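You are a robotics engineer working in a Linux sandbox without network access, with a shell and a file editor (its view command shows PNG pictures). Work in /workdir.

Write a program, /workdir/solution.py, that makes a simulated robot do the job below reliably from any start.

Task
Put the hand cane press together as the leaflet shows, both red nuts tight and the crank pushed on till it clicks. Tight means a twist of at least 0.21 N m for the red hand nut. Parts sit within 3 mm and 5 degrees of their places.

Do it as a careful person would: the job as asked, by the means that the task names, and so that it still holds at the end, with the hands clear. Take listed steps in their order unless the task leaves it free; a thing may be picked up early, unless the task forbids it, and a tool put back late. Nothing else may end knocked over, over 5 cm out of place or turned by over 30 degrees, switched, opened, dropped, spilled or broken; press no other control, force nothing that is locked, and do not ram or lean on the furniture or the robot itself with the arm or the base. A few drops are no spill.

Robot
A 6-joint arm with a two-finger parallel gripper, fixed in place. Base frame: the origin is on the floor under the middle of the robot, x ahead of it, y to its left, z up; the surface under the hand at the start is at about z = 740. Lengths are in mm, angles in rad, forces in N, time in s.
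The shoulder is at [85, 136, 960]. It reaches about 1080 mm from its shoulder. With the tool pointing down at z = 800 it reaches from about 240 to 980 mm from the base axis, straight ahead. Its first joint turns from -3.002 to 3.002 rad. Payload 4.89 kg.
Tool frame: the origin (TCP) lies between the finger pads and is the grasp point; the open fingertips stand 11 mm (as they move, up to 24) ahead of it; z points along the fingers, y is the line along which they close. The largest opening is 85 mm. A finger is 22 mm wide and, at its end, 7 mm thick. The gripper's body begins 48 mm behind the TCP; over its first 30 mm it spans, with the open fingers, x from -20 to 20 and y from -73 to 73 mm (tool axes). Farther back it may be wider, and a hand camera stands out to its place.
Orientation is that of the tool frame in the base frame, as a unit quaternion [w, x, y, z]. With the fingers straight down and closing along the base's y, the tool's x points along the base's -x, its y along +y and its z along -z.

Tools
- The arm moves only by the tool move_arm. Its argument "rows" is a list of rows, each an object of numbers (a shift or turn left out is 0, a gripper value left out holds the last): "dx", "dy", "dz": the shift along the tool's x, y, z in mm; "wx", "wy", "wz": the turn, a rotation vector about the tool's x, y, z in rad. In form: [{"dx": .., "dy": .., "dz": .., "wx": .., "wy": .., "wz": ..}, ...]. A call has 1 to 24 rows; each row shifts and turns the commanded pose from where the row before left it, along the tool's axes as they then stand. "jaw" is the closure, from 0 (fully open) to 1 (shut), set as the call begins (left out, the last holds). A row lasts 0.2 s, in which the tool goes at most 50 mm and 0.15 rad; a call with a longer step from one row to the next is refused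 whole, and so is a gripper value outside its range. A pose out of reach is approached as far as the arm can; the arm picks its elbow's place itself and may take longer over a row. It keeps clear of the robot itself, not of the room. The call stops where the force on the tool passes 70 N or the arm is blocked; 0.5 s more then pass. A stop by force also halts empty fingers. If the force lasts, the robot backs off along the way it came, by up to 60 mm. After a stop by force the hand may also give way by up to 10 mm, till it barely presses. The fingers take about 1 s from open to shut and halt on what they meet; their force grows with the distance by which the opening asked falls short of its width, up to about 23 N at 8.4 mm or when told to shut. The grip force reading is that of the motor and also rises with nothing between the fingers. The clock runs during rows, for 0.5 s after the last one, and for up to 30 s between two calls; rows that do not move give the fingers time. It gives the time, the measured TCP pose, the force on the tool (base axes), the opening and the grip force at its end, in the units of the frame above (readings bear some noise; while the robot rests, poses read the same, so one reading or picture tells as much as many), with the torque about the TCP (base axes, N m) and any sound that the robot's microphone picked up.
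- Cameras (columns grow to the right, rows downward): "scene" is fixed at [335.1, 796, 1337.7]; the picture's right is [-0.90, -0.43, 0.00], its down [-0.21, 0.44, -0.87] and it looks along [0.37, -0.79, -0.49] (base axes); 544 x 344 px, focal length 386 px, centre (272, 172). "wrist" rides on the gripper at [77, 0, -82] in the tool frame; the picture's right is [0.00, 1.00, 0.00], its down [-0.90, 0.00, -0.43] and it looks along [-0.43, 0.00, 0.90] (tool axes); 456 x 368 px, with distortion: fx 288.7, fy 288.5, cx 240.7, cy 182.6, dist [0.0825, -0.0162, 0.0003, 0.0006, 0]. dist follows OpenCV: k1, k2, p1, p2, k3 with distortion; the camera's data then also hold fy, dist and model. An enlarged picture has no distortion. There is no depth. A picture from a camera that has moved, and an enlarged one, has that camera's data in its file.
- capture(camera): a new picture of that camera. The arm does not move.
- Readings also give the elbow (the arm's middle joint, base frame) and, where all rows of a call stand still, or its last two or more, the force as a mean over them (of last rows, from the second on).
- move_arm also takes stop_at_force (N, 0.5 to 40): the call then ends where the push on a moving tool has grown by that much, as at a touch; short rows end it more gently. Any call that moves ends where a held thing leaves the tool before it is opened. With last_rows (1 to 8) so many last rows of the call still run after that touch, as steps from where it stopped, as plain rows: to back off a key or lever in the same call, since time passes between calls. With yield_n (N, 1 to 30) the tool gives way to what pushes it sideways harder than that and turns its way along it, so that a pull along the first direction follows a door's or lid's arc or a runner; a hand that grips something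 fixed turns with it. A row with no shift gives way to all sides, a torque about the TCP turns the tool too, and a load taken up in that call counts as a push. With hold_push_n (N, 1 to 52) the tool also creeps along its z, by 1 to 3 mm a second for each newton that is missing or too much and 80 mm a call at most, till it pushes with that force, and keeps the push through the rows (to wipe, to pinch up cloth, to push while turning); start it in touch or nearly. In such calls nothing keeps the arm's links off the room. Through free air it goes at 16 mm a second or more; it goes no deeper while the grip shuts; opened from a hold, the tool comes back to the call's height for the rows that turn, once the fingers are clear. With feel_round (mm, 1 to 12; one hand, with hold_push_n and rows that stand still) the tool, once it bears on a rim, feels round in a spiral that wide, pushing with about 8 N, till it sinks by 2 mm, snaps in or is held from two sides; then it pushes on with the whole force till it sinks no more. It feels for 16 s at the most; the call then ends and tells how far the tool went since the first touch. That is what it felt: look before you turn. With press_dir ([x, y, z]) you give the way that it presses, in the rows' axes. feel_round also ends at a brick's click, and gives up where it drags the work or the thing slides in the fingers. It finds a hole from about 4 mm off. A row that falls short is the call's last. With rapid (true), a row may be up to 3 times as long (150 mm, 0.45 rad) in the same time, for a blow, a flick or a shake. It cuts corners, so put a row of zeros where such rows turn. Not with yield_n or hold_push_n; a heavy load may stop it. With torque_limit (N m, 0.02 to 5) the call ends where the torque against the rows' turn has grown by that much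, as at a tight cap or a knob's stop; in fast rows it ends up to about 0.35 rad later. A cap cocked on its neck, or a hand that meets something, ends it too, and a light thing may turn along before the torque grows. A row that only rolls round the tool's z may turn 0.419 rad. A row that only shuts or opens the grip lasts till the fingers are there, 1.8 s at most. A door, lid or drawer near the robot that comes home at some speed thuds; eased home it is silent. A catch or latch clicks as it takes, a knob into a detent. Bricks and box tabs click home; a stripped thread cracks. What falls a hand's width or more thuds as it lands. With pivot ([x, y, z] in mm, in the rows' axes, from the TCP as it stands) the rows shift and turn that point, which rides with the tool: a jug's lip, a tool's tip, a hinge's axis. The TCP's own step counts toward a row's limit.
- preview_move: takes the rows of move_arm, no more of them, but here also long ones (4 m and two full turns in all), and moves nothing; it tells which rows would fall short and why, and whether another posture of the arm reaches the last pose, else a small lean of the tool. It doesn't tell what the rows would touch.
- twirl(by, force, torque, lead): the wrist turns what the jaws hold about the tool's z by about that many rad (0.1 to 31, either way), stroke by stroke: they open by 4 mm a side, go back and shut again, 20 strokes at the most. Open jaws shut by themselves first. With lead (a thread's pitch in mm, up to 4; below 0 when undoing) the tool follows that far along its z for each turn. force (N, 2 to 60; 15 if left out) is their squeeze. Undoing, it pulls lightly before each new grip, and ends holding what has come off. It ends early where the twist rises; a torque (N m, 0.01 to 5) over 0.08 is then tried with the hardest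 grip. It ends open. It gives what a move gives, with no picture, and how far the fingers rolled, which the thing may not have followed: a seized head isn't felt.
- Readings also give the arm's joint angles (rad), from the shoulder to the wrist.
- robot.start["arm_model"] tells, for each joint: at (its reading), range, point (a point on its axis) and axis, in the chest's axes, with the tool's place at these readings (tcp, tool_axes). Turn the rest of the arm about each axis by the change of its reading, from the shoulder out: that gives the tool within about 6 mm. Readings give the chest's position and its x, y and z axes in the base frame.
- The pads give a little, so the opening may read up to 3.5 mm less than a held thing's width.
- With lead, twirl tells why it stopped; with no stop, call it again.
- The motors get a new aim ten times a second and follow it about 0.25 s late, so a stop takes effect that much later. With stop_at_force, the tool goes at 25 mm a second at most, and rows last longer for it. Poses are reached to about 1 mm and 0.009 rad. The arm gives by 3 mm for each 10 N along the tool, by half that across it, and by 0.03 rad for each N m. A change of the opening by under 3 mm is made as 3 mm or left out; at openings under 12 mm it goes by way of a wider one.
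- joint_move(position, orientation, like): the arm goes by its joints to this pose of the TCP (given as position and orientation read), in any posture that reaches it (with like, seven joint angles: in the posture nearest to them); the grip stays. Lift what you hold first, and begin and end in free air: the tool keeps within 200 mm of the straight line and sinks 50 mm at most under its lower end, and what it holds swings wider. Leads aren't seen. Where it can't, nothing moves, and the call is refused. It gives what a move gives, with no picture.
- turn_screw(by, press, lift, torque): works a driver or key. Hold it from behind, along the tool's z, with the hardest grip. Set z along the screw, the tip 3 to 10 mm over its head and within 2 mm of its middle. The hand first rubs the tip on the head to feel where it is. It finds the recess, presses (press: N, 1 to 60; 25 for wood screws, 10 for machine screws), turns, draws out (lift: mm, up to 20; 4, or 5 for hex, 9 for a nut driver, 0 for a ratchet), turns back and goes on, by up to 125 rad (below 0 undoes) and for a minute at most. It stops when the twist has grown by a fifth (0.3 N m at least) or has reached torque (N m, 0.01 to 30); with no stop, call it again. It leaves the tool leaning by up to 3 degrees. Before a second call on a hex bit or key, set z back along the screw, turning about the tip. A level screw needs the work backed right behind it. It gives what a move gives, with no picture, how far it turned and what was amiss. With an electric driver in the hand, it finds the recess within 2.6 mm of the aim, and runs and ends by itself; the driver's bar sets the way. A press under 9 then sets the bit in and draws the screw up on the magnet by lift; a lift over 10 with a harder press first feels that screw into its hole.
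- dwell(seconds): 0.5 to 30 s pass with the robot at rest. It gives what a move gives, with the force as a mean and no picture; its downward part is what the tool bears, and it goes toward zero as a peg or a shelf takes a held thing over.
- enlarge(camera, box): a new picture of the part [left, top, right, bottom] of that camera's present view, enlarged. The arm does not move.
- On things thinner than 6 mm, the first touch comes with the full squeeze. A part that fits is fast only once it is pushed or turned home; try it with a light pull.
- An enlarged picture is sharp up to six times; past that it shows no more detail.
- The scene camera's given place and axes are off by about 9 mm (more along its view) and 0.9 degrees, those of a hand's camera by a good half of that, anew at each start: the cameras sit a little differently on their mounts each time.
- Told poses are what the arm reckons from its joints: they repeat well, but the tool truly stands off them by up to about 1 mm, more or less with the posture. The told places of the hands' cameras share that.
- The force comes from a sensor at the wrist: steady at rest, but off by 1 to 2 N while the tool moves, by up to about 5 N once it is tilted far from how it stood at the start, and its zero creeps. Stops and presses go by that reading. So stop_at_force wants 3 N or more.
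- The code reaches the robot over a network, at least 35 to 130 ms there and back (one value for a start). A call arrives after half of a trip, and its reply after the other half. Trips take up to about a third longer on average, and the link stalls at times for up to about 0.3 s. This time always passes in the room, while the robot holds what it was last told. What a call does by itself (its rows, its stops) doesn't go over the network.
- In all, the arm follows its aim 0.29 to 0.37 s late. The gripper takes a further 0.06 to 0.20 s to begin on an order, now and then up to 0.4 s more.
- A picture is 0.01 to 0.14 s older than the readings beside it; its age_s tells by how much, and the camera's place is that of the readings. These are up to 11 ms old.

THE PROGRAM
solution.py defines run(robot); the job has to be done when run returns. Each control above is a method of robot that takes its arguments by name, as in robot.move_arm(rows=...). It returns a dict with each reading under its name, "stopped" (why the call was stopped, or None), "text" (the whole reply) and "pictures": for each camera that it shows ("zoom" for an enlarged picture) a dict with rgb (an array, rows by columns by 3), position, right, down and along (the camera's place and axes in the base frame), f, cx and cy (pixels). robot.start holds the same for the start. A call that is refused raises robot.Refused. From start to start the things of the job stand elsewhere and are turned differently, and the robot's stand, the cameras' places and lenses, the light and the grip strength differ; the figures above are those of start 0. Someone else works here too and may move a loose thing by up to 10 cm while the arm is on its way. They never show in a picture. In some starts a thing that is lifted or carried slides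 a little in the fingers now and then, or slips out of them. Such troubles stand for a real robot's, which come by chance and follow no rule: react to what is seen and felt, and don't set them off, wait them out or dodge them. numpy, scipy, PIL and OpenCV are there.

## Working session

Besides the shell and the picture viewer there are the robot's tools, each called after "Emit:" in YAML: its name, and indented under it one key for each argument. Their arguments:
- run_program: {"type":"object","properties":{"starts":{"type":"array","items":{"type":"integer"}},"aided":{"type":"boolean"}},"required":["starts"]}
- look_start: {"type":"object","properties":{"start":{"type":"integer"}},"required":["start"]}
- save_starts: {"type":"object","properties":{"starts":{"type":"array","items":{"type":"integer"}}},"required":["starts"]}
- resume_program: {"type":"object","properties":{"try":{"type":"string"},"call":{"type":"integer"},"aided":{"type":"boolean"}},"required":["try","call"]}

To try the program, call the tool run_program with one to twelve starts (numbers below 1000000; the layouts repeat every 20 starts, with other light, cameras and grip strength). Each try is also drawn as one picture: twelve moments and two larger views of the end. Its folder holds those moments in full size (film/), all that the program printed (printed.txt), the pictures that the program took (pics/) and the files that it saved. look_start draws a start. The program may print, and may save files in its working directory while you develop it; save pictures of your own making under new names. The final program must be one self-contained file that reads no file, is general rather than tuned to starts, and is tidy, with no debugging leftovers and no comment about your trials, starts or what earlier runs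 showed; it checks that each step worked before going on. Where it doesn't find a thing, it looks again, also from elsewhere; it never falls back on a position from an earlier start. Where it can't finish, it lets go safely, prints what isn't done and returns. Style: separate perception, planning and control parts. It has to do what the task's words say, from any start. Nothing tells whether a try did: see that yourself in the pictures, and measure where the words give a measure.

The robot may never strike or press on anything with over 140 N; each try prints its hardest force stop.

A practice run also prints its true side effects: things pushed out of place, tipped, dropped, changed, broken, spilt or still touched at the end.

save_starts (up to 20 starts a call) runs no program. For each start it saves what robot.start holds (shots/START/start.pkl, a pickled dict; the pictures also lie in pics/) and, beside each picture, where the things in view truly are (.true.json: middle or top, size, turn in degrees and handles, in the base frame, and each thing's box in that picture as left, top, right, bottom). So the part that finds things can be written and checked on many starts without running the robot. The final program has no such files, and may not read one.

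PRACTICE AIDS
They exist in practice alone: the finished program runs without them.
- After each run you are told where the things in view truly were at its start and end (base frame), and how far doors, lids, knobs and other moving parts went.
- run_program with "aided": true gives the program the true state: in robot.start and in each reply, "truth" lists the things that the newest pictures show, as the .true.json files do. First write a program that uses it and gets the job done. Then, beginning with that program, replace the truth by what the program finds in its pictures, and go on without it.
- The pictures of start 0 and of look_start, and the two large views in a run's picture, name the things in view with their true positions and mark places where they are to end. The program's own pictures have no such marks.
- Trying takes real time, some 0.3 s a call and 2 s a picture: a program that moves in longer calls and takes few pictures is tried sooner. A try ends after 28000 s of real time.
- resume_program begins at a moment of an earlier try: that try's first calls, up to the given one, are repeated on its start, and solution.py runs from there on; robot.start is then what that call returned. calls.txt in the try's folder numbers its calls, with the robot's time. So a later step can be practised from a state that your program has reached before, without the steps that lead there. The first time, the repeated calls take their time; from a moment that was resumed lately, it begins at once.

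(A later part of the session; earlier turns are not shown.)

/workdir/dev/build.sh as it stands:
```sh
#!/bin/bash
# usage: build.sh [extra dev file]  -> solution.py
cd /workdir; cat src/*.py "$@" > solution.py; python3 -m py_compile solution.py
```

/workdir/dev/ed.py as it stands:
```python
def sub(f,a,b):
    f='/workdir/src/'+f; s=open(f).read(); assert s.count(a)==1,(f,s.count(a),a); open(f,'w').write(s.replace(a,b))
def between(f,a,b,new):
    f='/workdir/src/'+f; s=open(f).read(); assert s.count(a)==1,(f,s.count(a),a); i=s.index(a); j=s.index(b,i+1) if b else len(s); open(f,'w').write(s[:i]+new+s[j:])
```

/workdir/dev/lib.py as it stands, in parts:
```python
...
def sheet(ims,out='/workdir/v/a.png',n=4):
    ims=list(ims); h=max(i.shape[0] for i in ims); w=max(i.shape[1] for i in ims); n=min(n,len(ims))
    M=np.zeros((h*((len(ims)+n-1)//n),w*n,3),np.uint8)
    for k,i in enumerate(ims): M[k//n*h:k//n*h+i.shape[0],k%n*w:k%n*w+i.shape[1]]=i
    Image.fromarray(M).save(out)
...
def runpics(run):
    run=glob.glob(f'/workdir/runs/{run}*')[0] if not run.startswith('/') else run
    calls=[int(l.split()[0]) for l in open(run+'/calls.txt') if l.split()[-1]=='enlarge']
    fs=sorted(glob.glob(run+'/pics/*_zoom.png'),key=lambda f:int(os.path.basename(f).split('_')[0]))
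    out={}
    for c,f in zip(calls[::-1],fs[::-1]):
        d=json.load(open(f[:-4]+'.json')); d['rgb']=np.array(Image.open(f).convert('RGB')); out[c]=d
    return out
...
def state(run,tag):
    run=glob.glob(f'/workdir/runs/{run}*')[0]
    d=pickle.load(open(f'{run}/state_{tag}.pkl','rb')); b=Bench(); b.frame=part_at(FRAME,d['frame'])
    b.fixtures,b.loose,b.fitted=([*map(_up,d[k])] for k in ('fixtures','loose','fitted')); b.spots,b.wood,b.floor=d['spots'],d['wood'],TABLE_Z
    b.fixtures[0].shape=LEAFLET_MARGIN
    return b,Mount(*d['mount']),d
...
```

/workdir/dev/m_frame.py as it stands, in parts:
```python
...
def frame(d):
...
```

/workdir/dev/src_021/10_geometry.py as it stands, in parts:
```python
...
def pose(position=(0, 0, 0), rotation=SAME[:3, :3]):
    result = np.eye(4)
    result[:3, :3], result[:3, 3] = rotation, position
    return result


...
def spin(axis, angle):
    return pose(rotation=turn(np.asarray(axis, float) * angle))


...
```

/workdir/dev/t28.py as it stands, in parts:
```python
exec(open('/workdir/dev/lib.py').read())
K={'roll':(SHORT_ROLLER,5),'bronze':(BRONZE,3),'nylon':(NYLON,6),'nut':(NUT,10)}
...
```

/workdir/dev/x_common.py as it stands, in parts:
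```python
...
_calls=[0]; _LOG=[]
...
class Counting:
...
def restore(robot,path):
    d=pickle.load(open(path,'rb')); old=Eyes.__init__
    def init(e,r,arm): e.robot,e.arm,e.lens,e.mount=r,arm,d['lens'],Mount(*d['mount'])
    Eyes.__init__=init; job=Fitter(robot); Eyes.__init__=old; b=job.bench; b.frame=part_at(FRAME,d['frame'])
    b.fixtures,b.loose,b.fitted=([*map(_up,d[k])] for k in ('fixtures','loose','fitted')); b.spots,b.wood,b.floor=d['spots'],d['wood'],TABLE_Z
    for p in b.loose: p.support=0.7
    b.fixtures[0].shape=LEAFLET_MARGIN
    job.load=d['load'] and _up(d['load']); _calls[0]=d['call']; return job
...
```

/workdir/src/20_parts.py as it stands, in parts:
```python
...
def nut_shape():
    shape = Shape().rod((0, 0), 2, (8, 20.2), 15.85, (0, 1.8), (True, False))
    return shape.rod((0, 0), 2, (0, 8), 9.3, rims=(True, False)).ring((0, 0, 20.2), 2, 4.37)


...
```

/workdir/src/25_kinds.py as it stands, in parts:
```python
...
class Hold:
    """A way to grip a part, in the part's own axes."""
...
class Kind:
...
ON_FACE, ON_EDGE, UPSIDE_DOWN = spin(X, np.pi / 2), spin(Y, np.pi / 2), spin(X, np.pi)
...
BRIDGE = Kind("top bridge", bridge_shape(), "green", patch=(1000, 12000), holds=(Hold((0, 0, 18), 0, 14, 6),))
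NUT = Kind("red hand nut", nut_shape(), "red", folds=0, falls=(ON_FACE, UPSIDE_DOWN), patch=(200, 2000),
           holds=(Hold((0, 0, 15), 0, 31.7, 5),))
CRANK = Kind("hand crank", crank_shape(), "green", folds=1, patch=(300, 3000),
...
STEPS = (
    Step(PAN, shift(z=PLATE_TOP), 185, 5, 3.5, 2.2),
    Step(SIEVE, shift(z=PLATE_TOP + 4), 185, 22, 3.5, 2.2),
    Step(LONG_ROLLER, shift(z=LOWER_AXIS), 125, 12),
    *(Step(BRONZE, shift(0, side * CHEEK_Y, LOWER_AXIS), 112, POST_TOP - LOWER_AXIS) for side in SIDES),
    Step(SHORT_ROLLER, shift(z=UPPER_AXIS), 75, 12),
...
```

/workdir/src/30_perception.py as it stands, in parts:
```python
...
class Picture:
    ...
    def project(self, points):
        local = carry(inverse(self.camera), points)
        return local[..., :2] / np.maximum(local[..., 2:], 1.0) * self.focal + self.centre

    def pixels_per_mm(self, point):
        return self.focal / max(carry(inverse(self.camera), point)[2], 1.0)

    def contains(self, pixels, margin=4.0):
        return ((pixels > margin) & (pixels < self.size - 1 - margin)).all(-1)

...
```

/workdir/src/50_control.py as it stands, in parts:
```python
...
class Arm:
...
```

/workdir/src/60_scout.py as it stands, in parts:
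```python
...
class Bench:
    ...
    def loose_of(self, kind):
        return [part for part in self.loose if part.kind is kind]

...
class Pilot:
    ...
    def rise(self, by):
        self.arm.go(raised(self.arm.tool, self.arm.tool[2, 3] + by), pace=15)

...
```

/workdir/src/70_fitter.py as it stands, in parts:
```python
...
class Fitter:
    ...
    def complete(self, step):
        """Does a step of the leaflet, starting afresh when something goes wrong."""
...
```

Emit:
run_program:
  starts: [100,101,103,105,106,110,112,117]
  aided: true

```text
start 100: the program ran to its end; ended at 1485 s after 638 calls; force stops 0; side effects: none; picture: runs/026_start100/film.png
truly, at the start (base frame, mm): juice pan middle [879.0, 195.0, 753.0], turned -59.0 degrees; juice sieve middle [908.0, 368.0, 758.0], turned -42.0 degrees; long-shaft roller middle [641.0, 319.0, 780.0], turned 172.0 degrees; short-shaft roller middle [726.0, 319.0, 780.0], turned 172.0 degrees; bronze bearing middle [809.0, -340.0, 765.0], turned 25.0 degrees; nylon bearing middle [644.0, -9.0, 760.0], turned 1.0 degrees; bronze bearing middle [612.0, -110.0, 765.0], turned -92.0 degrees; nylon bearing middle [653.0, -394.0, 760.0], turned 71.0 degrees; top bridge middle [658.0, -303.0, 752.0], turned 180.0 degrees; feed guard middle [1018.0, -278.0, 789.0], turned -126.0 degrees; red hand nut middle [627.0, 176.0, 750.0], turned -70.0 degrees; red hand nut middle [676.0, -205.0, 750.0], turned -8.0 degrees; hand crank middle [844.0, -194.0, 752.0], turned -145.0 degrees
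truly, at the end (base frame, mm): juice pan middle [791.0, -6.0, 763.0], turned -90.0 degrees; juice sieve middle [791.0, -6.0, 772.0], turned -90.0 degrees; long-shaft roller middle [790.0, -12.0, 817.0], turned 0.0 degrees; short-shaft roller middle [790.0, 2.0, 867.0], turned -180.0 degrees; bronze bearing middle [790.0, -68.0, 843.0], turned 90.0 degrees; nylon bearing middle [790.0, 57.0, 888.0], turned -90.0 degrees; nylon bearing middle [790.0, -67.0, 888.0], turned 90.0 degrees; top bridge middle [791.0, -5.0, 920.0], turned -90.0 degrees; feed guard middle [750.0, -5.0, 843.0], turned -90.0 degrees; red hand nut middle [764.0, -67.0, 926.0], turned -151.0 degrees; red hand nut middle [816.0, 57.0, 926.0], turned 42.0 degrees; hand crank middle [790.0, -126.0, 789.0], turned 180.0 degrees; guard stand middle [1015.0, -276.0, 753.0], turned -126.0 degrees; cane press leaflet middle [1089.0, 49.0, 873.0], turned -92.0 degrees
The press is together: both nuts are tight and the crank has clicked on.

start 101: the program ran to its end; ended at 1598 s after 990 calls; force stops 0; side effects: none; picture: runs/026_start101/film.png
truly, at the start (base frame, mm): juice pan middle [759.0, 285.0, 753.0], turned -132.0 degrees; juice sieve middle [744.0, 528.0, 758.0], turned 19.0 degrees; long-shaft roller middle [523.0, 407.0, 780.0], turned 162.0 degrees; short-shaft roller middle [606.0, 392.0, 780.0], turned 162.0 degrees; bronze bearing middle [563.0, 121.0, 765.0], turned 55.0 degrees; nylon bearing middle [492.0, -126.0, 760.0], turned -103.0 degrees; bronze bearing middle [503.0, 14.0, 765.0], turned -38.0 degrees; nylon bearing middle [668.0, -48.0, 760.0], turned 92.0 degrees; top bridge middle [631.0, -185.0, 752.0], turned -114.0 degrees; feed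 guard middle [895.0, -233.0, 789.0], turned -123.0 degrees; red hand nut middle [516.0, 240.0, 750.0], turned -13.0 degrees; red hand nut middle [640.0, 254.0, 750.0], turned -135.0 degrees; hand crank middle [803.0, -77.0, 752.0], turned -145.0 degrees
truly, at the end (base frame, mm): juice pan middle [690.0, 95.0, 763.0], turned -90.0 degrees; juice sieve middle [691.0, 96.0, 772.0], turned 89.0 degrees; long-shaft roller middle [690.0, 89.0, 817.0], turned 180.0 degrees; short-shaft roller middle [690.0, 102.0, 867.0], turned 180.0 degrees; nylon bearing middle [690.0, 157.0, 888.0], turned -90.0 degrees; nylon bearing middle [690.0, 33.0, 888.0], turned -90.0 degrees; top bridge middle [683.0, 95.0, 931.0], turned -86.0 degrees; feed guard middle [650.0, 95.0, 843.0], turned -90.0 degrees; red hand nut middle [516.0, 240.0, 750.0], turned -13.0 degrees; red hand nut middle [640.0, 254.0, 750.0], turned -135.0 degrees; hand crank middle [803.0, -77.0, 752.0], turned -145.0 degrees
Stopped because the top bridge is nowhere to be seen. Not fitted: top bridge, red hand nut, red hand nut, hand crank.

start 103: the program ran to its end; ended at 1610 s after 768 calls; force stops 0; side effects: none; picture: runs/026_start103/film.png
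truly, at the start (base frame, mm): juice pan middle [776.0, 233.0, 753.0], turned -123.0 degrees; juice sieve middle [850.0, 418.0, 758.0], turned 73.0 degrees; long-shaft roller middle [541.0, 376.0, 780.0], turned -165.0 degrees; short-shaft roller middle [619.0, 410.0, 780.0], turned -165.0 degrees; bronze bearing middle [592.0, 136.0, 765.0], turned 139.0 degrees; nylon bearing middle [618.0, -254.0, 760.0], turned -152.0 degrees; bronze bearing middle [474.0, -12.0, 765.0], turned -16.0 degrees; nylon bearing middle [536.0, 144.0, 760.0], turned 6.0 degrees; top bridge middle [566.0, -101.0, 752.0], turned 77.0 degrees; feed guard middle [830.0, -245.0, 789.0], turned -93.0 degrees; red hand nut middle [563.0, 71.0, 750.0], turned -124.0 degrees; red hand nut middle [706.0, -45.0, 750.0], turned 143.0 degrees; hand crank middle [810.0, -120.0, 752.0], turned -142.0 degrees; roller cradle middle [580.0, 392.0, 760.0], turned -75.0 degrees
truly, at the end (base frame, mm): juice pan middle [690.0, 94.0, 763.0], turned -90.0 degrees; juice sieve middle [690.0, 95.0, 772.0], turned 89.0 degrees; long-shaft roller middle [690.0, 90.0, 817.0], turned 180.0 degrees; short-shaft roller middle [690.0, 102.0, 867.0], turned 180.0 degrees; bronze bearing middle [690.0, 34.0, 843.0], turned 90.0 degrees; nylon bearing middle [690.0, 158.0, 888.0], turned -90.0 degrees; nylon bearing middle [690.0, 33.0, 888.0], turned -90.0 degrees; top bridge middle [690.0, 95.0, 920.0], turned 90.0 degrees; feed guard middle [651.0, 95.0, 843.0], turned -90.0 degrees; red hand nut middle [716.0, 157.0, 927.0], turned -100.0 degrees; red hand nut middle [693.0, -34.0, 753.0], turned 140.0 degrees; hand crank middle [810.0, -120.0, 752.0], turned -142.0 degrees; guard stand middle [830.0,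 -245.0, 753.0], turned -93.0 degrees; cane press leaflet middle [974.0, 81.0, 873.0], turned -88.0 degrees
Stopped because the red hand nut isn't where it was. Not fitted: red hand nut, hand crank.

start 105: the program ran to its end; ended at 817 s after 455 calls; force stops 0; side effects: none; picture: runs/026_start105/film.png
truly, at the start (base frame, mm): juice pan middle [820.0, 276.0, 753.0], turned 84.0 degrees; juice sieve middle [935.0, 439.0, 758.0], turned 145.0 degrees; long-shaft roller middle [599.0, 284.0, 780.0], turned 174.0 degrees; short-shaft roller middle [684.0, 289.0, 780.0], turned 174.0 degrees; bronze bearing middle [846.0, 138.0, 765.0], turned 143.0 degrees; nylon bearing middle [648.0, -184.0, 760.0], turned -8.0 degrees; bronze bearing middle [604.0, -363.0, 765.0], turned -84.0 degrees; nylon bearing middle [638.0, 62.0, 760.0], turned 124.0 degrees; top bridge middle [763.0, -322.0, 752.0], turned 85.0 degrees; feed guard middle [911.0, -371.0, 789.0], turned -117.0 degrees; red hand nut middle [920.0, -20.0, 750.0], turned -147.0 degrees; red hand nut middle [930.0, -102.0, 750.0], turned -79.0 degrees; hand crank middle [894.0, -185.0, 752.0], turned -156.0 degrees; roller cradle middle [640.0, 286.0, 760.0], turned -96.0 degrees; filter lid middle [690.0, 530.0, 755.0], turned -90.0 degrees
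truly, at the end (base frame, mm): juice pan middle [790.0, -6.0, 763.0], turned 90.0 degrees; juice sieve middle [790.0, -5.0, 772.0], turned -91.0 degrees; long-shaft roller middle [790.0, -10.0, 817.0], turned -180.0 degrees; short-shaft roller middle [790.0, 2.0, 867.0], turned -180.0 degrees; bronze bearing middle [790.0, -67.0, 843.0], turned 90.0 degrees; nylon bearing middle [790.0, 56.0, 888.0], turned -90.0 degrees; bronze bearing middle [790.0, 57.0, 843.0], turned -90.0 degrees; nylon bearing middle [790.0, -67.0, 888.0], turned 90.0 degrees; top bridge middle [763.0, -322.0, 752.0], turned 86.0 degrees; feed guard middle [809.0, -308.0, 756.0], turned -110.0 degrees; red hand nut middle [920.0, -20.0, 750.0], turned -147.0 degrees; red hand nut middle [930.0, -102.0, 750.0], turned -79.0 degrees; hand crank middle [894.0, -185.0, 752.0], turned -156.0 degrees; guard stand middle [910.0, -371.0, 753.0], turned -116.0 degrees
Stopped because the hand can't take the feed guard. Not fitted: feed guard, top bridge, red hand nut, red hand nut, hand crank.

start 106: the program ran to its end; ended at 897 s after 517 calls; force stops 0; side effects: none; picture: runs/026_start106/film.png
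truly, at the start (base frame, mm): juice pan middle [882.0, 200.0, 753.0], turned -147.0 degrees; juice sieve middle [775.0, 445.0, 758.0], turned 120.0 degrees; long-shaft roller middle [656.0, 261.0, 780.0], turned 173.0 degrees; short-shaft roller middle [741.0, 263.0, 780.0], turned 173.0 degrees; bronze bearing middle [636.0, 8.0, 765.0], turned -137.0 degrees; nylon bearing middle [626.0, -255.0, 760.0], turned -39.0 degrees; bronze bearing middle [749.0, -319.0, 765.0], turned 6.0 degrees; nylon bearing middle [824.0, -285.0, 760.0], turned 179.0 degrees; top bridge middle [732.0, -178.0, 752.0], turned -78.0 degrees; feed guard middle [929.0, -291.0, 789.0], turned -105.0 degrees; red hand nut middle [926.0, 83.0, 750.0], turned -112.0 degrees; red hand nut middle [792.0, -56.0, 750.0], turned 37.0 degrees; hand crank middle [894.0, -152.0, 752.0], turned -131.0 degrees
truly, at the end (base frame, mm): juice pan middle [791.0, 44.0, 763.0], turned -90.0 degrees; juice sieve middle [792.0, 45.0, 772.0], turned 90.0 degrees; long-shaft roller middle [790.0, 39.0, 817.0], turned -180.0 degrees; short-shaft roller middle [790.0, 51.0, 867.0], turned 180.0 degrees; bronze bearing middle [790.0, 107.0, 843.0], turned -90.0 degrees; nylon bearing middle [790.0, 107.0, 888.0], turned -90.0 degrees; bronze bearing middle [790.0, -17.0, 843.0], turned 90.0 degrees; nylon bearing middle [790.0, -17.0, 888.0], turned -89.0 degrees; top bridge middle [732.0, -178.0, 752.0], turned -78.0 degrees; feed guard middle [690.0, 52.0, 769.0], turned 168.0 degrees; red hand nut middle [926.0, 83.0, 750.0], turned -112.0 degrees; red hand nut middle [792.0, -56.0, 750.0], turned 37.0 degrees; hand crank middle [894.0, -152.0, 752.0], turned -131.0 degrees
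Stopped because the hand can't take the feed guard. Not fitted: feed guard, top bridge, red hand nut, red hand nut, hand crank.

start 110: the program ran to its end; ended at 1452 s after 580 calls; force stops 0; side effects: none; picture: runs/026_start110/film.png
truly, at the start (base frame, mm): juice pan middle [766.0, 181.0, 753.0], turned 94.0 degrees; juice sieve middle [628.0, 348.0, 758.0], turned 174.0 degrees; long-shaft roller middle [562.0, 156.0, 780.0], turned -173.0 degrees; short-shaft roller middle [643.0, 179.0, 780.0], turned -173.0 degrees; bronze bearing middle [460.0, -397.0, 765.0], turned 148.0 degrees; nylon bearing middle [632.0, -170.0, 760.0], turned -109.0 degrees; bronze bearing middle [618.0, -269.0, 765.0], turned -2.0 degrees; nylon bearing middle [504.0, -244.0, 760.0], turned -154.0 degrees; top bridge middle [601.0, -389.0, 752.0], turned 155.0 degrees; feed guard middle [779.0, -373.0, 789.0], turned -83.0 degrees; red hand nut middle [509.0, 14.0, 750.0], turned -80.0 degrees; red hand nut middle [513.0, -58.0, 750.0], turned 157.0 degrees; hand crank middle [766.0, -234.0, 752.0], turned -130.0 degrees
truly, at the end (base frame, mm): juice pan middle [690.0, -56.0, 763.0], turned 90.0 degrees; juice sieve middle [690.0, -55.0, 772.0], turned 90.0 degrees; long-shaft roller middle [690.0, -60.0, 817.0], turned 0.0 degrees; short-shaft roller middle [690.0, -48.0, 867.0], turned -180.0 degrees; bronze bearing middle [690.0, -117.0, 843.0], turned 90.0 degrees; nylon bearing middle [690.0, -117.0, 888.0], turned -90.0 degrees; nylon bearing middle [690.0, 7.0, 888.0], turned -90.0 degrees; top bridge middle [690.0, -55.0, 920.0], turned 90.0 degrees; feed guard middle [651.0, -56.0, 843.0], turned -90.0 degrees; red hand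 nut middle [664.0, -117.0, 926.0], turned -69.0 degrees; red hand nut middle [716.0, 7.0, 926.0], turned 176.0 degrees; hand crank middle [691.0, -174.0, 789.0], turned 180.0 degrees; guard stand middle [779.0, -373.0, 753.0], turned -83.0 degrees; cane press leaflet middle [972.0, -144.0, 873.0], turned -101.0 degrees
The press is together: both nuts are tight and the crank has clicked on.

start 112: the program ran to its end; ended at 1621 s after 713 calls; force stops 0; side effects: none; picture: runs/026_start112/film.png
truly, at the start (base frame, mm): juice pan middle [765.0, 265.0, 753.0], turned 23.0 degrees; juice sieve middle [747.0, 485.0, 758.0], turned 110.0 degrees; long-shaft roller middle [538.0, 257.0, 780.0], turned 165.0 degrees; short-shaft roller middle [622.0, 248.0, 780.0], turned 165.0 degrees; bronze bearing middle [627.0, -98.0, 765.0], turned 168.0 degrees; nylon bearing middle [561.0, -122.0, 760.0], turned -163.0 degrees; bronze bearing middle [683.0, -151.0, 765.0], turned -67.0 degrees; nylon bearing middle [542.0, -205.0, 760.0], turned 2.0 degrees; top bridge middle [636.0, -274.0, 752.0], turned 96.0 degrees; feed guard middle [834.0, -291.0, 789.0], turned -97.0 degrees; red hand nut middle [513.0, -5.0, 750.0], turned 160.0 degrees; red hand nut middle [487.0, -181.0, 750.0], turned -138.0 degrees; hand crank middle [802.0, -158.0, 752.0], turned -130.0 degrees
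truly, at the end (base frame, mm): juice pan middle [690.0, 46.0, 763.0], turned 90.0 degrees; juice sieve middle [690.0, 45.0, 772.0], turned 90.0 degrees; long-shaft roller middle [690.0, 39.0, 817.0], turned 0.0 degrees; short-shaft roller middle [690.0, 52.0, 867.0], turned -180.0 degrees; bronze bearing middle [690.0, -17.0, 843.0], turned 90.0 degrees; nylon bearing middle [690.0, 108.0, 888.0], turned -90.0 degrees; nylon bearing middle [690.0, -17.0, 888.0], turned 90.0 degrees; top bridge middle [690.0, 45.0, 920.0], turned 90.0 degrees; feed guard middle [651.0, 46.0, 843.0], turned -90.0 degrees; red hand nut middle [664.0, -17.0, 926.0], turned 112.0 degrees; red hand nut middle [716.0, 107.0, 926.0], turned 179.0 degrees; hand crank middle [690.0, -75.0, 789.0], turned 180.0 degrees; guard stand middle [834.0, -291.0, 753.0], turned -97.0 degrees; cane press leaflet middle [991.0, 27.0, 873.0], turned -89.0 degrees
The press is together: both nuts are tight and the crank has clicked on.

start 117: the program ran to its end; ended at 755 s after 431 calls; force stops 0; side effects: none; picture: runs/026_start117/film.png
truly, at the start (base frame, mm): juice pan middle [897.0, 107.0, 753.0], turned 66.0 degrees; juice sieve middle [998.0, 320.0, 758.0], turned 138.0 degrees; long-shaft roller middle [640.0, 239.0, 780.0], turned -164.0 degrees; short-shaft roller middle [717.0, 273.0, 780.0], turned -164.0 degrees; bronze bearing middle [948.0, -72.0, 765.0], turned -69.0 degrees; nylon bearing middle [567.0, -346.0, 760.0], turned -13.0 degrees; bronze bearing middle [643.0, -16.0, 765.0], turned -18.0 degrees; nylon bearing middle [636.0, -455.0, 760.0], turned 12.0 degrees; top bridge middle [760.0, -350.0, 752.0], turned -75.0 degrees; feed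 guard middle [902.0, -408.0, 789.0], turned -55.0 degrees; red hand nut middle [780.0, 105.0, 750.0], turned 82.0 degrees; red hand nut middle [636.0, -123.0, 750.0], turned -148.0 degrees; hand crank middle [889.0, -205.0, 752.0], turned -132.0 degrees
truly, at the end (base frame, mm): juice pan middle [790.0, -55.0, 763.0], turned 90.0 degrees; juice sieve middle [790.0, -55.0, 772.0], turned 90.0 degrees; long-shaft roller middle [791.0, -60.0, 818.0], turned -180.0 degrees; short-shaft roller middle [790.0, -48.0, 867.0], turned -180.0 degrees; bronze bearing middle [790.0, 7.0, 843.0], turned -90.0 degrees; nylon bearing middle [790.0, 7.0, 888.0], turned -91.0 degrees; bronze bearing middle [790.0, -117.0, 843.0], turned -90.0 degrees; nylon bearing middle [790.0, -117.0, 888.0], turned 90.0 degrees; top bridge middle [760.0, -350.0, 752.0], turned -75.0 degrees; feed guard middle [942.0, -376.0, 755.0], turned -55.0 degrees; red hand nut middle [780.0, 105.0, 750.0], turned 82.0 degrees; red hand nut middle [636.0, -123.0, 750.0], turned -148.0 degrees; hand crank middle [889.0, -205.0, 752.0], turned -132.0 degrees; guard stand middle [900.0, -412.0, 753.0], turned -54.0 degrees
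Stopped because the hand can't take the feed guard. Not fitted: feed guard, top bridge, red hand nut, red hand nut, hand crank.
```

```bash
cd /workdir; for s in 100 101 103 105 106 110 112 117; do echo "--- $s"; grep -E "DROP|TROUBLE|SHORT|touch|gone|detour|STOP|lead .*\]$" runs/026_start$s/log.txt | awk '$1>100' | grep -v "on purpose" | sed -E 's/\.[0-9]\b//g; s/-0 /0 /g; s/lead [a-z]* [0-9]* \[[^]]*\]/found/; s/red hand //; s/ bearing//; s/-shaft roller//; s/detour to.*/detour/; s/stopped in row//; s/: the held thing.*/ SLIP/' | cut -c1-70 | tr '\n' ';' | sed 's/;\([0-9]* DROP\)/\n\1/g'; echo; done
```

```text
--- 100
101 found nut [0 0 1 740];104 found feed guard [0 0 1 745]
280 DROP short 2 29 [725 313 845];297 found short [0 0 1 780]
429 DROP top bridge 3 33 [658 -302 827];438 found top bridge [0 0 1 739]
483 DROP nut 3 21 [626 177 825];500 found nut [0 0 1 740];527 STOP the twist at the wrist rose to the torque asked for;529 STOP the twist at the wrist rose to the torque asked for;563 STOP the twist at the wrist rose to the torque asked for;565 STOP the twist at the wrist rose to the torque asked for
588 DROP hand crank 2 17 [821 -152 814];597 found hand crank [0 0 1 751];
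--- 101
102 found nut [0 0 1 740];105 found nut [0 0 1 741];108 found feed guard [0 0 1 745]
252 DROP bronze 2 28 [503 13 804];268 found bronze [0 1 0 751];271 detour;295 detour
454 DROP feed guard 1 30 [891 -232 797];471 found feed guard [0 0 1 746]
518 DROP top bridge 24 29 [689 94 979];677 TROUBLE the top bridge is nowhere to be seen;755 TROUBLE the top bridge is nowhere to be seen;833 TROUBLE the top bridge is nowhere to be seen;911 TROUBLE the top bridge is nowhere to be seen;989 TROUBLE the top bridge is nowhere to be seen;
--- 103
101 found nut [0 0 1 739];104 found feed guard [0 0 1 746];107 found bronze [0 0 1 740]
282 DROP short 4 28 [620 402 895];299 found short [0 0 1 779];477 STOP the twist at the wrist rose to the torque asked for;479 STOP the twist at the wrist rose to the torque asked for
501 DROP nut 3 19 [704 -45 825];652 found nut [0 0 1 741];659 TROUBLE the nut isn't where it was;672 found nut [0 0 1 741];679 TROUBLE the nut isn't where it was;720 found nut [0 0 1 742];727 TROUBLE the nut isn't where it was;740 found nut [0 0 1 741];747 TROUBLE the nut isn't where it was;760 found nut [0 0 1 741];767 TROUBLE the nut isn't where it was;
--- 105
103 found feed guard [0 0 1 744];106 found bronze [0 0 1 739];120 touch on the way down [0 0 -14 | 0 0 0];121 TROUBLE the fingers met something at the juice pan;125 gone juice pan 0.05;131 found juice pan [0 0 1 741];211 STOP  5 SLIP;211 TROUBLE a move was  5 SLIP;227 found long [0 0 1 780]
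422 DROP feed guard 11 30 [845 -326 974];439 found feed guard [-1 0 0 765];442 TROUBLE the hand can't take the feed guard;445 TROUBLE the hand can't take the feed guard;448 TROUBLE the hand can't take the feed guard;451 TROUBLE the hand can't take the feed guard;454 TROUBLE the hand can't take the feed guard;
--- 106
101 found feed guard [0 0 1 744];104 found bronze [0 0 1 739]
154 DROP juice sieve 1 32 [772 442 788];164 found juice sieve [0 0 1 738]
301 DROP short 3 26 [740 256 867];318 found short [0 0 1 778];391 TROUBLE the fingers didn't shut on the nylon;395 gone nylon 0.09;408 found nylon [0 0 1 741]
424 DROP nylon 2 33 [750 -352 804];440 found nylon [0 0 1 739]
484 DROP feed guard 22 30 [757 24 975];501 found feed guard [-1 0 0 739];504 TROUBLE the hand can't take the feed guard;507 TROUBLE the hand can't take the feed guard;510 TROUBLE the hand can't take the feed guard;513 TROUBLE the hand can't take the feed guard;516 TROUBLE the hand can't take the feed guard;
--- 110
101 found feed guard [0 0 1 746];104 found nut [0 0 1 740];107 found nut [0 0 1 740]
362 DROP feed guard 2 29 [779 -372 815];379 found feed guard [0 0 1 746]
426 DROP top bridge 4 30 [600 -388 856];435 found top bridge [0 0 1 739];495 STOP the twist at the wrist rose to the torque asked for;497 STOP the twist at the wrist rose to the torque asked for;529 STOP the twist at the wrist rose to the torque asked for;531 STOP the twist at the wrist rose to the torque asked for;
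--- 112
103 found feed guard [0 0 1 745];106 found bronze [0 0 1 738];109 found bronze [0 0 1 739]
128 DROP juice pan 3 30 [765 264 827];137 found juice pan [0 0 1 738]
190 DROP juice sieve 1 33 [745 483 789];199 found juice sieve [0 0 1 739]
342 DROP short 2 26 [620 241 845];359 found short [0 0 1 779]
503 DROP top bridge 2 30 [637 -274 805];512 found top bridge [0 0 1 739];570 STOP the twist at the wrist rose to the torque asked for;572 STOP the twist at the wrist rose to the torque asked for
593 DROP nut 2 19 [513 -5 802];610 found nut [0 0 1 739];637 STOP the twist at the wrist rose to the torque asked for;639 STOP the twist at the wrist rose to the torque asked for
662 DROP hand crank 2 19 [769 -124 813];672 found hand crank [0 0 1 751];
--- 117
101 found feed guard [0 0 1 745];104 found bronze [0 0 1 739]
276 DROP short 3 29 [719 266 868];293 found short [0 0 1 783]
399 DROP feed guard 3 30 [890 -399 830];415 found feed guard [-1 0 0 743];418 TROUBLE the hand can't take the feed guard;421 TROUBLE the hand can't take the feed guard;424 TROUBLE the hand can't take the feed guard;427 TROUBLE the hand can't take the feed guard;430 TROUBLE the hand can't take the feed guard;
```

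```bash
cd /workdir && awk '$1>500 && $1<682' runs/026_start103/log.txt | grep -vE "hunt" | cut -c1-120 | head -30; cat > dev/t29.py <<'E'
exec(open('/workdir/dev/lib.py').read())
run='026_start103'; b,m,d=state(run,11); P=runpics(run); pt=np.array([693.,-34,753])
ims=[]
for c in [c for c in sorted(P) if 500<c<660]:
    p=Picture(P[c],m,85); u=p.project(pt); z=p.pixels_per_mm(pt)
    if p.contains(u,5) and (c<525 or c>640):
        h=int(45*z); im=cv2.resize(cv2.getRectSubPix(p.rgb.astype(np.uint8),(2*h,2*h),tuple(map(float,u))),(150,150),interpolation=cv2.INTER_CUBIC); cv2.putText(im,str(c),(3,12),0,0.45,(255,255,0),1); ims.append(im)
sheet(ims,n=8)
E
python3 dev/t29.py
```

```text
501 DROP red hand nut 3 19 [704.6 -45.0 825.3]
502 TROUBLE dropped on purpose
503 LOST red hand nut [705.0 -45.0 858.5]
517 fits ((nut 0.28) (nut 0.25) (nut 0.26))
517 lead red 811 [691.3 -35.5 770.0] None None
531 fits ((nut 0.27) (nut 0.26) (nut 0.32))
531 lead red 771 [692.4 -35.6 770.0] None None
545 fits ((nut 0.33) (nut 0.18) (nut 0.30))
545 lead red 855 [690.7 -30.4 770.0] None None
571 fits ((nut 0.32) (nut 0.18) (nut 0.32))
571 lead red 850 [686.2 -34.7 770.0] None None
585 fits ((nut 0.25) (nut 0.26) (nut 0.29))
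585 lead red 759 [695.3 -35.4 770.0] None None
604 fits ((nut 0.31) (nut 0.23) (nut 0.33))
604 lead red 917 [687.4 -35.0 770.0] None None
630 fits ((nut 0.25) (nut 0.26) (nut 0.26))
630 lead red 722 [696.4 -35.3 770.0] None None
652 fits ((nut 0.37) (nut 0.20) (nut 0.32))
652 lead red 951 [687.2 -30.4 770.0] red hand nut [-0.0 0.0 1.0 741.3]
652 == red hand nut
655 grasp Hold(centre=(0, 0, 15), closing=0, width=31.7, depth=5, rock=0.0, roll=0.0) 0.09 53.70
659 seen 0.39 [0.9 2.4 -0.0 | -0.0 -0.0 0.9]
659 TROUBLE the red hand nut isn't where it was
659 == red hand nut
672 fits ((nut 0.37) (nut 0.21) (nut 0.35))
672 lead red 842 [688.1 -34.2 770.0] red hand nut [-0.0 -0.0 1.0 741.2]
675 grasp Hold(centre=(0, 0, 15), closing=0, width=31.7, depth=5, rock=0.0, roll=0.0) 0.09 53.70
679 seen 0.37 [1.3 2.3 -0.0 | 0.0 -0.0 0.7]
679 TROUBLE the red hand nut isn't where it was
679 == red hand nut
```

View /workdir/v/a.png

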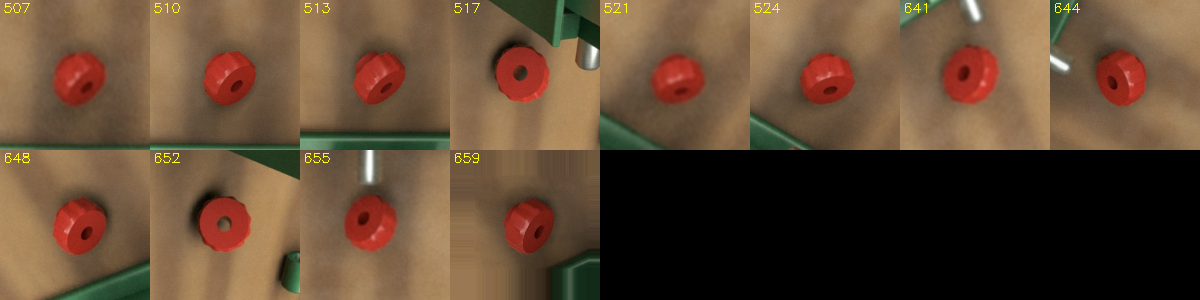

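```bash
cd /workdir && cat > /tmp/e5.py <<'E'
exec(open('/workdir/dev/ed.py').read())
sub('25_kinds.py','''NUT = Kind("red hand nut", nut_shape(), "red", folds=0, falls=(ON_FACE, UPSIDE_DOWN), patch=(200, 2000),
           holds=(Hold((0, 0, 15), 0, 31.7, 5),))''','''NUT = Kind("red hand nut", nut_shape(), "red", folds=0, falls=(spin(X, 0.885), ON_FACE, UPSIDE_DOWN),
           patch=(200, 2000), holds=(Hold((0, 0, 15), 0, 31.7, 5),))''')
E
python3 /tmp/e5.py; grep -E "SAVED 1[012]" runs/026_start103/log.txt runs/026_start112/log.txt runs/026_start110/log.txt; awk '$1>=495' runs/026_start110/log.txt | cut -c1-130 | tail -32
cat > dev/x_c.py <<'E'
def run(robot):
    job = restore(Counting(robot), '/workdir/runs/026_start103/state_11.pkl'); b = job.bench; _calls[0]=503
    b.loose.remove(b.loose_of(NUT)[0])
    job.complete(STEPS[11])
    feel = Arm.feel
    def short(arm, target, force, gentle=(0, 0)):
        if gentle == (16, 18): target = pose(-(12 + 4.5) * b.frame.pose[:3, 1]) @ target
        return feel(arm, target, force, gentle)
    Arm.feel = short
    job.complete(STEPS[12]); job.pilot.rise(100); print(job.doubts)
E
dev/build.sh dev/x_common.py dev/x_c.py
```

```text
runs/026_start103/log.txt:446 SAVED 10
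runs/026_start103/log.txt:485 SAVED 11
runs/026_start112/log.txt:541 SAVED 10
runs/026_start112/log.txt:578 SAVED 11
runs/026_start112/log.txt:646 SAVED 12
runs/026_start110/log.txt:464 SAVED 10
runs/026_start110/log.txt:503 SAVED 11
runs/026_start110/log.txt:537 SAVED 12
514 lifted [-0.2 0.8 -1.7] (-0.11 -0.04 0.00)
515 load 0.81 [0.0 0.7 0.5 | -0.1 -0.0 -0.1]
518 load 0.75 [-0.1 0.6 0.6 | 0.1 -0.1 -0.1]
518 press 0.51 [-0.2 -0.1 -0.0 | -0.0 0.0 0.0]
521 settled [-0.2 -0.4 18.2 | -0.0 0.2 0.3] [0.5 0.5 -1.5]
522 in [0.4 0.1 7.3 | 0.0 0.1 0.3] [1.0 0.5 -0.4] (-0.05 0.05 0.03)
525 twirl 17.63 0.00 -3.10
527 twirl 15.88 0.00 -2.70
529 STOP the twist at the wrist rose to the torque asked for
529 twirl 4.61 0.33 -0.70
531 STOP the twist at the wrist rose to the torque asked for
531 twirl 0.00 0.33 0.20
537 placed 0.81 (0.82 0.78) [-0.1 0.3 -0.0 | 0.3 -0.2 0.0] 0.25
537 cpu 2
537 SAVED 12
537 == hand crank
540 grasp Hold(centre=(56.0, -40, 0), closing=0, width=24, depth=7, rock=0.0, roll=0.0) 0.14 46.00
544 seen 0.74 [0.0 -0.1 0.2 | 0.0 0.0 -0.0]
548 gripped 23.70 [-0.1 0.2 0.1 | -0.2 -0.1 0.3] [-0.1 0.7 -1.9] 33.10
549 lifted [0.7 0.3 -3.4] (-0.03 0.07 0.01)
550 load 0.71 [0.3 0.5 0.4 | 0.1 0.0 0.4]
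553 load 0.69 [0.3 0.5 0.3 | 0.1 -0.1 0.4]
553 press 0.00 [0.0 0.0 0.0 | 0.0 0.0 0.0]
556 settled [-0.3 -23.0 0.2 | 0.3 0.1 0.2] [0.8 0.2 -2.9]
557 SOUND heard: snap
557 in [1.0 2.6 -0.4 | 0.0 -0.1 0.0] [0.8 -1.5 -2.3] (0.06 0.04 -0.03)
561 clicked True
567 crank hangs 0.68 [0.3 0.9 0.3 | -0.0 -0.8 0.3]
571 gripped 24.10 [0.4 0.2 -0.0 | 0.1 0.1 -0.1] [-0.1 0.9 -1.0] 33.10
572 rocked [0.5 -0.6 0.5 | -0.1 -0.0 -0.0] [-0.3 0.2 -1.2]
579 placed 0.64 (0.64 0.63) [0.5 -0.2 0.7 | -0.0 -0.7 0.3] 1.25
579 cpu 2
```

Emit:
resume_program:
  try: "026_start103"
  call: 503
  aided: true

```text
start 103: the program crashed; ended at 2107 s after 528 calls; force stops 0; side effects: none; picture: runs/027_start103/film.png
truly, at the start (base frame, mm): juice pan middle [776.0, 233.0, 753.0], turned -123.0 degrees; juice sieve middle [850.0, 418.0, 758.0], turned 73.0 degrees; long-shaft roller middle [541.0, 376.0, 780.0], turned -165.0 degrees; short-shaft roller middle [619.0, 410.0, 780.0], turned -165.0 degrees; bronze bearing middle [592.0, 136.0, 765.0], turned 139.0 degrees; nylon bearing middle [618.0, -254.0, 760.0], turned -152.0 degrees; bronze bearing middle [474.0, -12.0, 765.0], turned -16.0 degrees; nylon bearing middle [536.0, 144.0, 760.0], turned 6.0 degrees; top bridge middle [566.0, -101.0, 752.0], turned 77.0 degrees; feed guard middle [830.0, -245.0, 789.0], turned -93.0 degrees; red hand nut middle [563.0, 71.0, 750.0], turned -124.0 degrees; red hand nut middle [706.0, -45.0, 750.0], turned 143.0 degrees; hand crank middle [810.0, -120.0, 752.0], turned -142.0 degrees; roller cradle middle [580.0, 392.0, 760.0], turned -75.0 degrees
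truly, at the end (base frame, mm): juice pan middle [690.0, 94.0, 763.0], turned -90.0 degrees; juice sieve middle [690.0, 95.0, 772.0], turned 89.0 degrees; long-shaft roller middle [690.0, 91.0, 818.0], turned 180.0 degrees; short-shaft roller middle [690.0, 103.0, 867.0], turned 180.0 degrees; bronze bearing middle [690.0, 33.0, 843.0], turned 90.0 degrees; nylon bearing middle [690.0, 158.0, 888.0], turned -90.0 degrees; nylon bearing middle [690.0, 33.0, 888.0], turned -90.0 degrees; top bridge middle [690.0, 95.0, 920.0], turned 90.0 degrees; feed guard middle [651.0, 95.0, 843.0], turned -90.0 degrees; red hand nut middle [716.0, 157.0, 926.0], turned -100.0 degrees; red hand nut middle [664.0, 33.0, 926.0], turned 136.0 degrees; hand crank middle [638.0, -38.0, 752.0], turned -152.0 degrees; guard stand middle [830.0, -245.0, 753.0], turned -93.0 degrees
Traceback (most recent call last):
  File "solution.py", line 2078, in run
    job.complete(STEPS[12]); job.pilot.rise(100); print(job.doubts)
    ~~~~~~~~~~~~^^^^^^^^^^^
  File "solution.py", line 2062, in _c
    save(self,len(self.bench.fitted)); t=time.process_time(); _complete(self,step); log('cpu',round(time.process_time()-t))
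                                                              ~~~~~~~~~^^^^^^^^^^^
  File "solution.py", line 1711, in complete
    return self.fit(step if attempt < 2 else replace(step, within=Step.within))
           ~~~~~~~~^^^^^^^^^^^^^^^^^^^^^^^^^^^^^^^^^^^^^^^^^^^^^^^^^^^^^^^^^^^^
  File "solution.py", line 1719, in fit
    part, grasp, goal = self.prepare(step)
                        ~~~~~~~~~~~~^^^^^^
  File "solution.py", line 1746, in prepare
    raise Trouble(f"the {step.kind.name} is nowhere to be seen")
<run_path>.Trouble: the hand crank is nowhere to be seen
```

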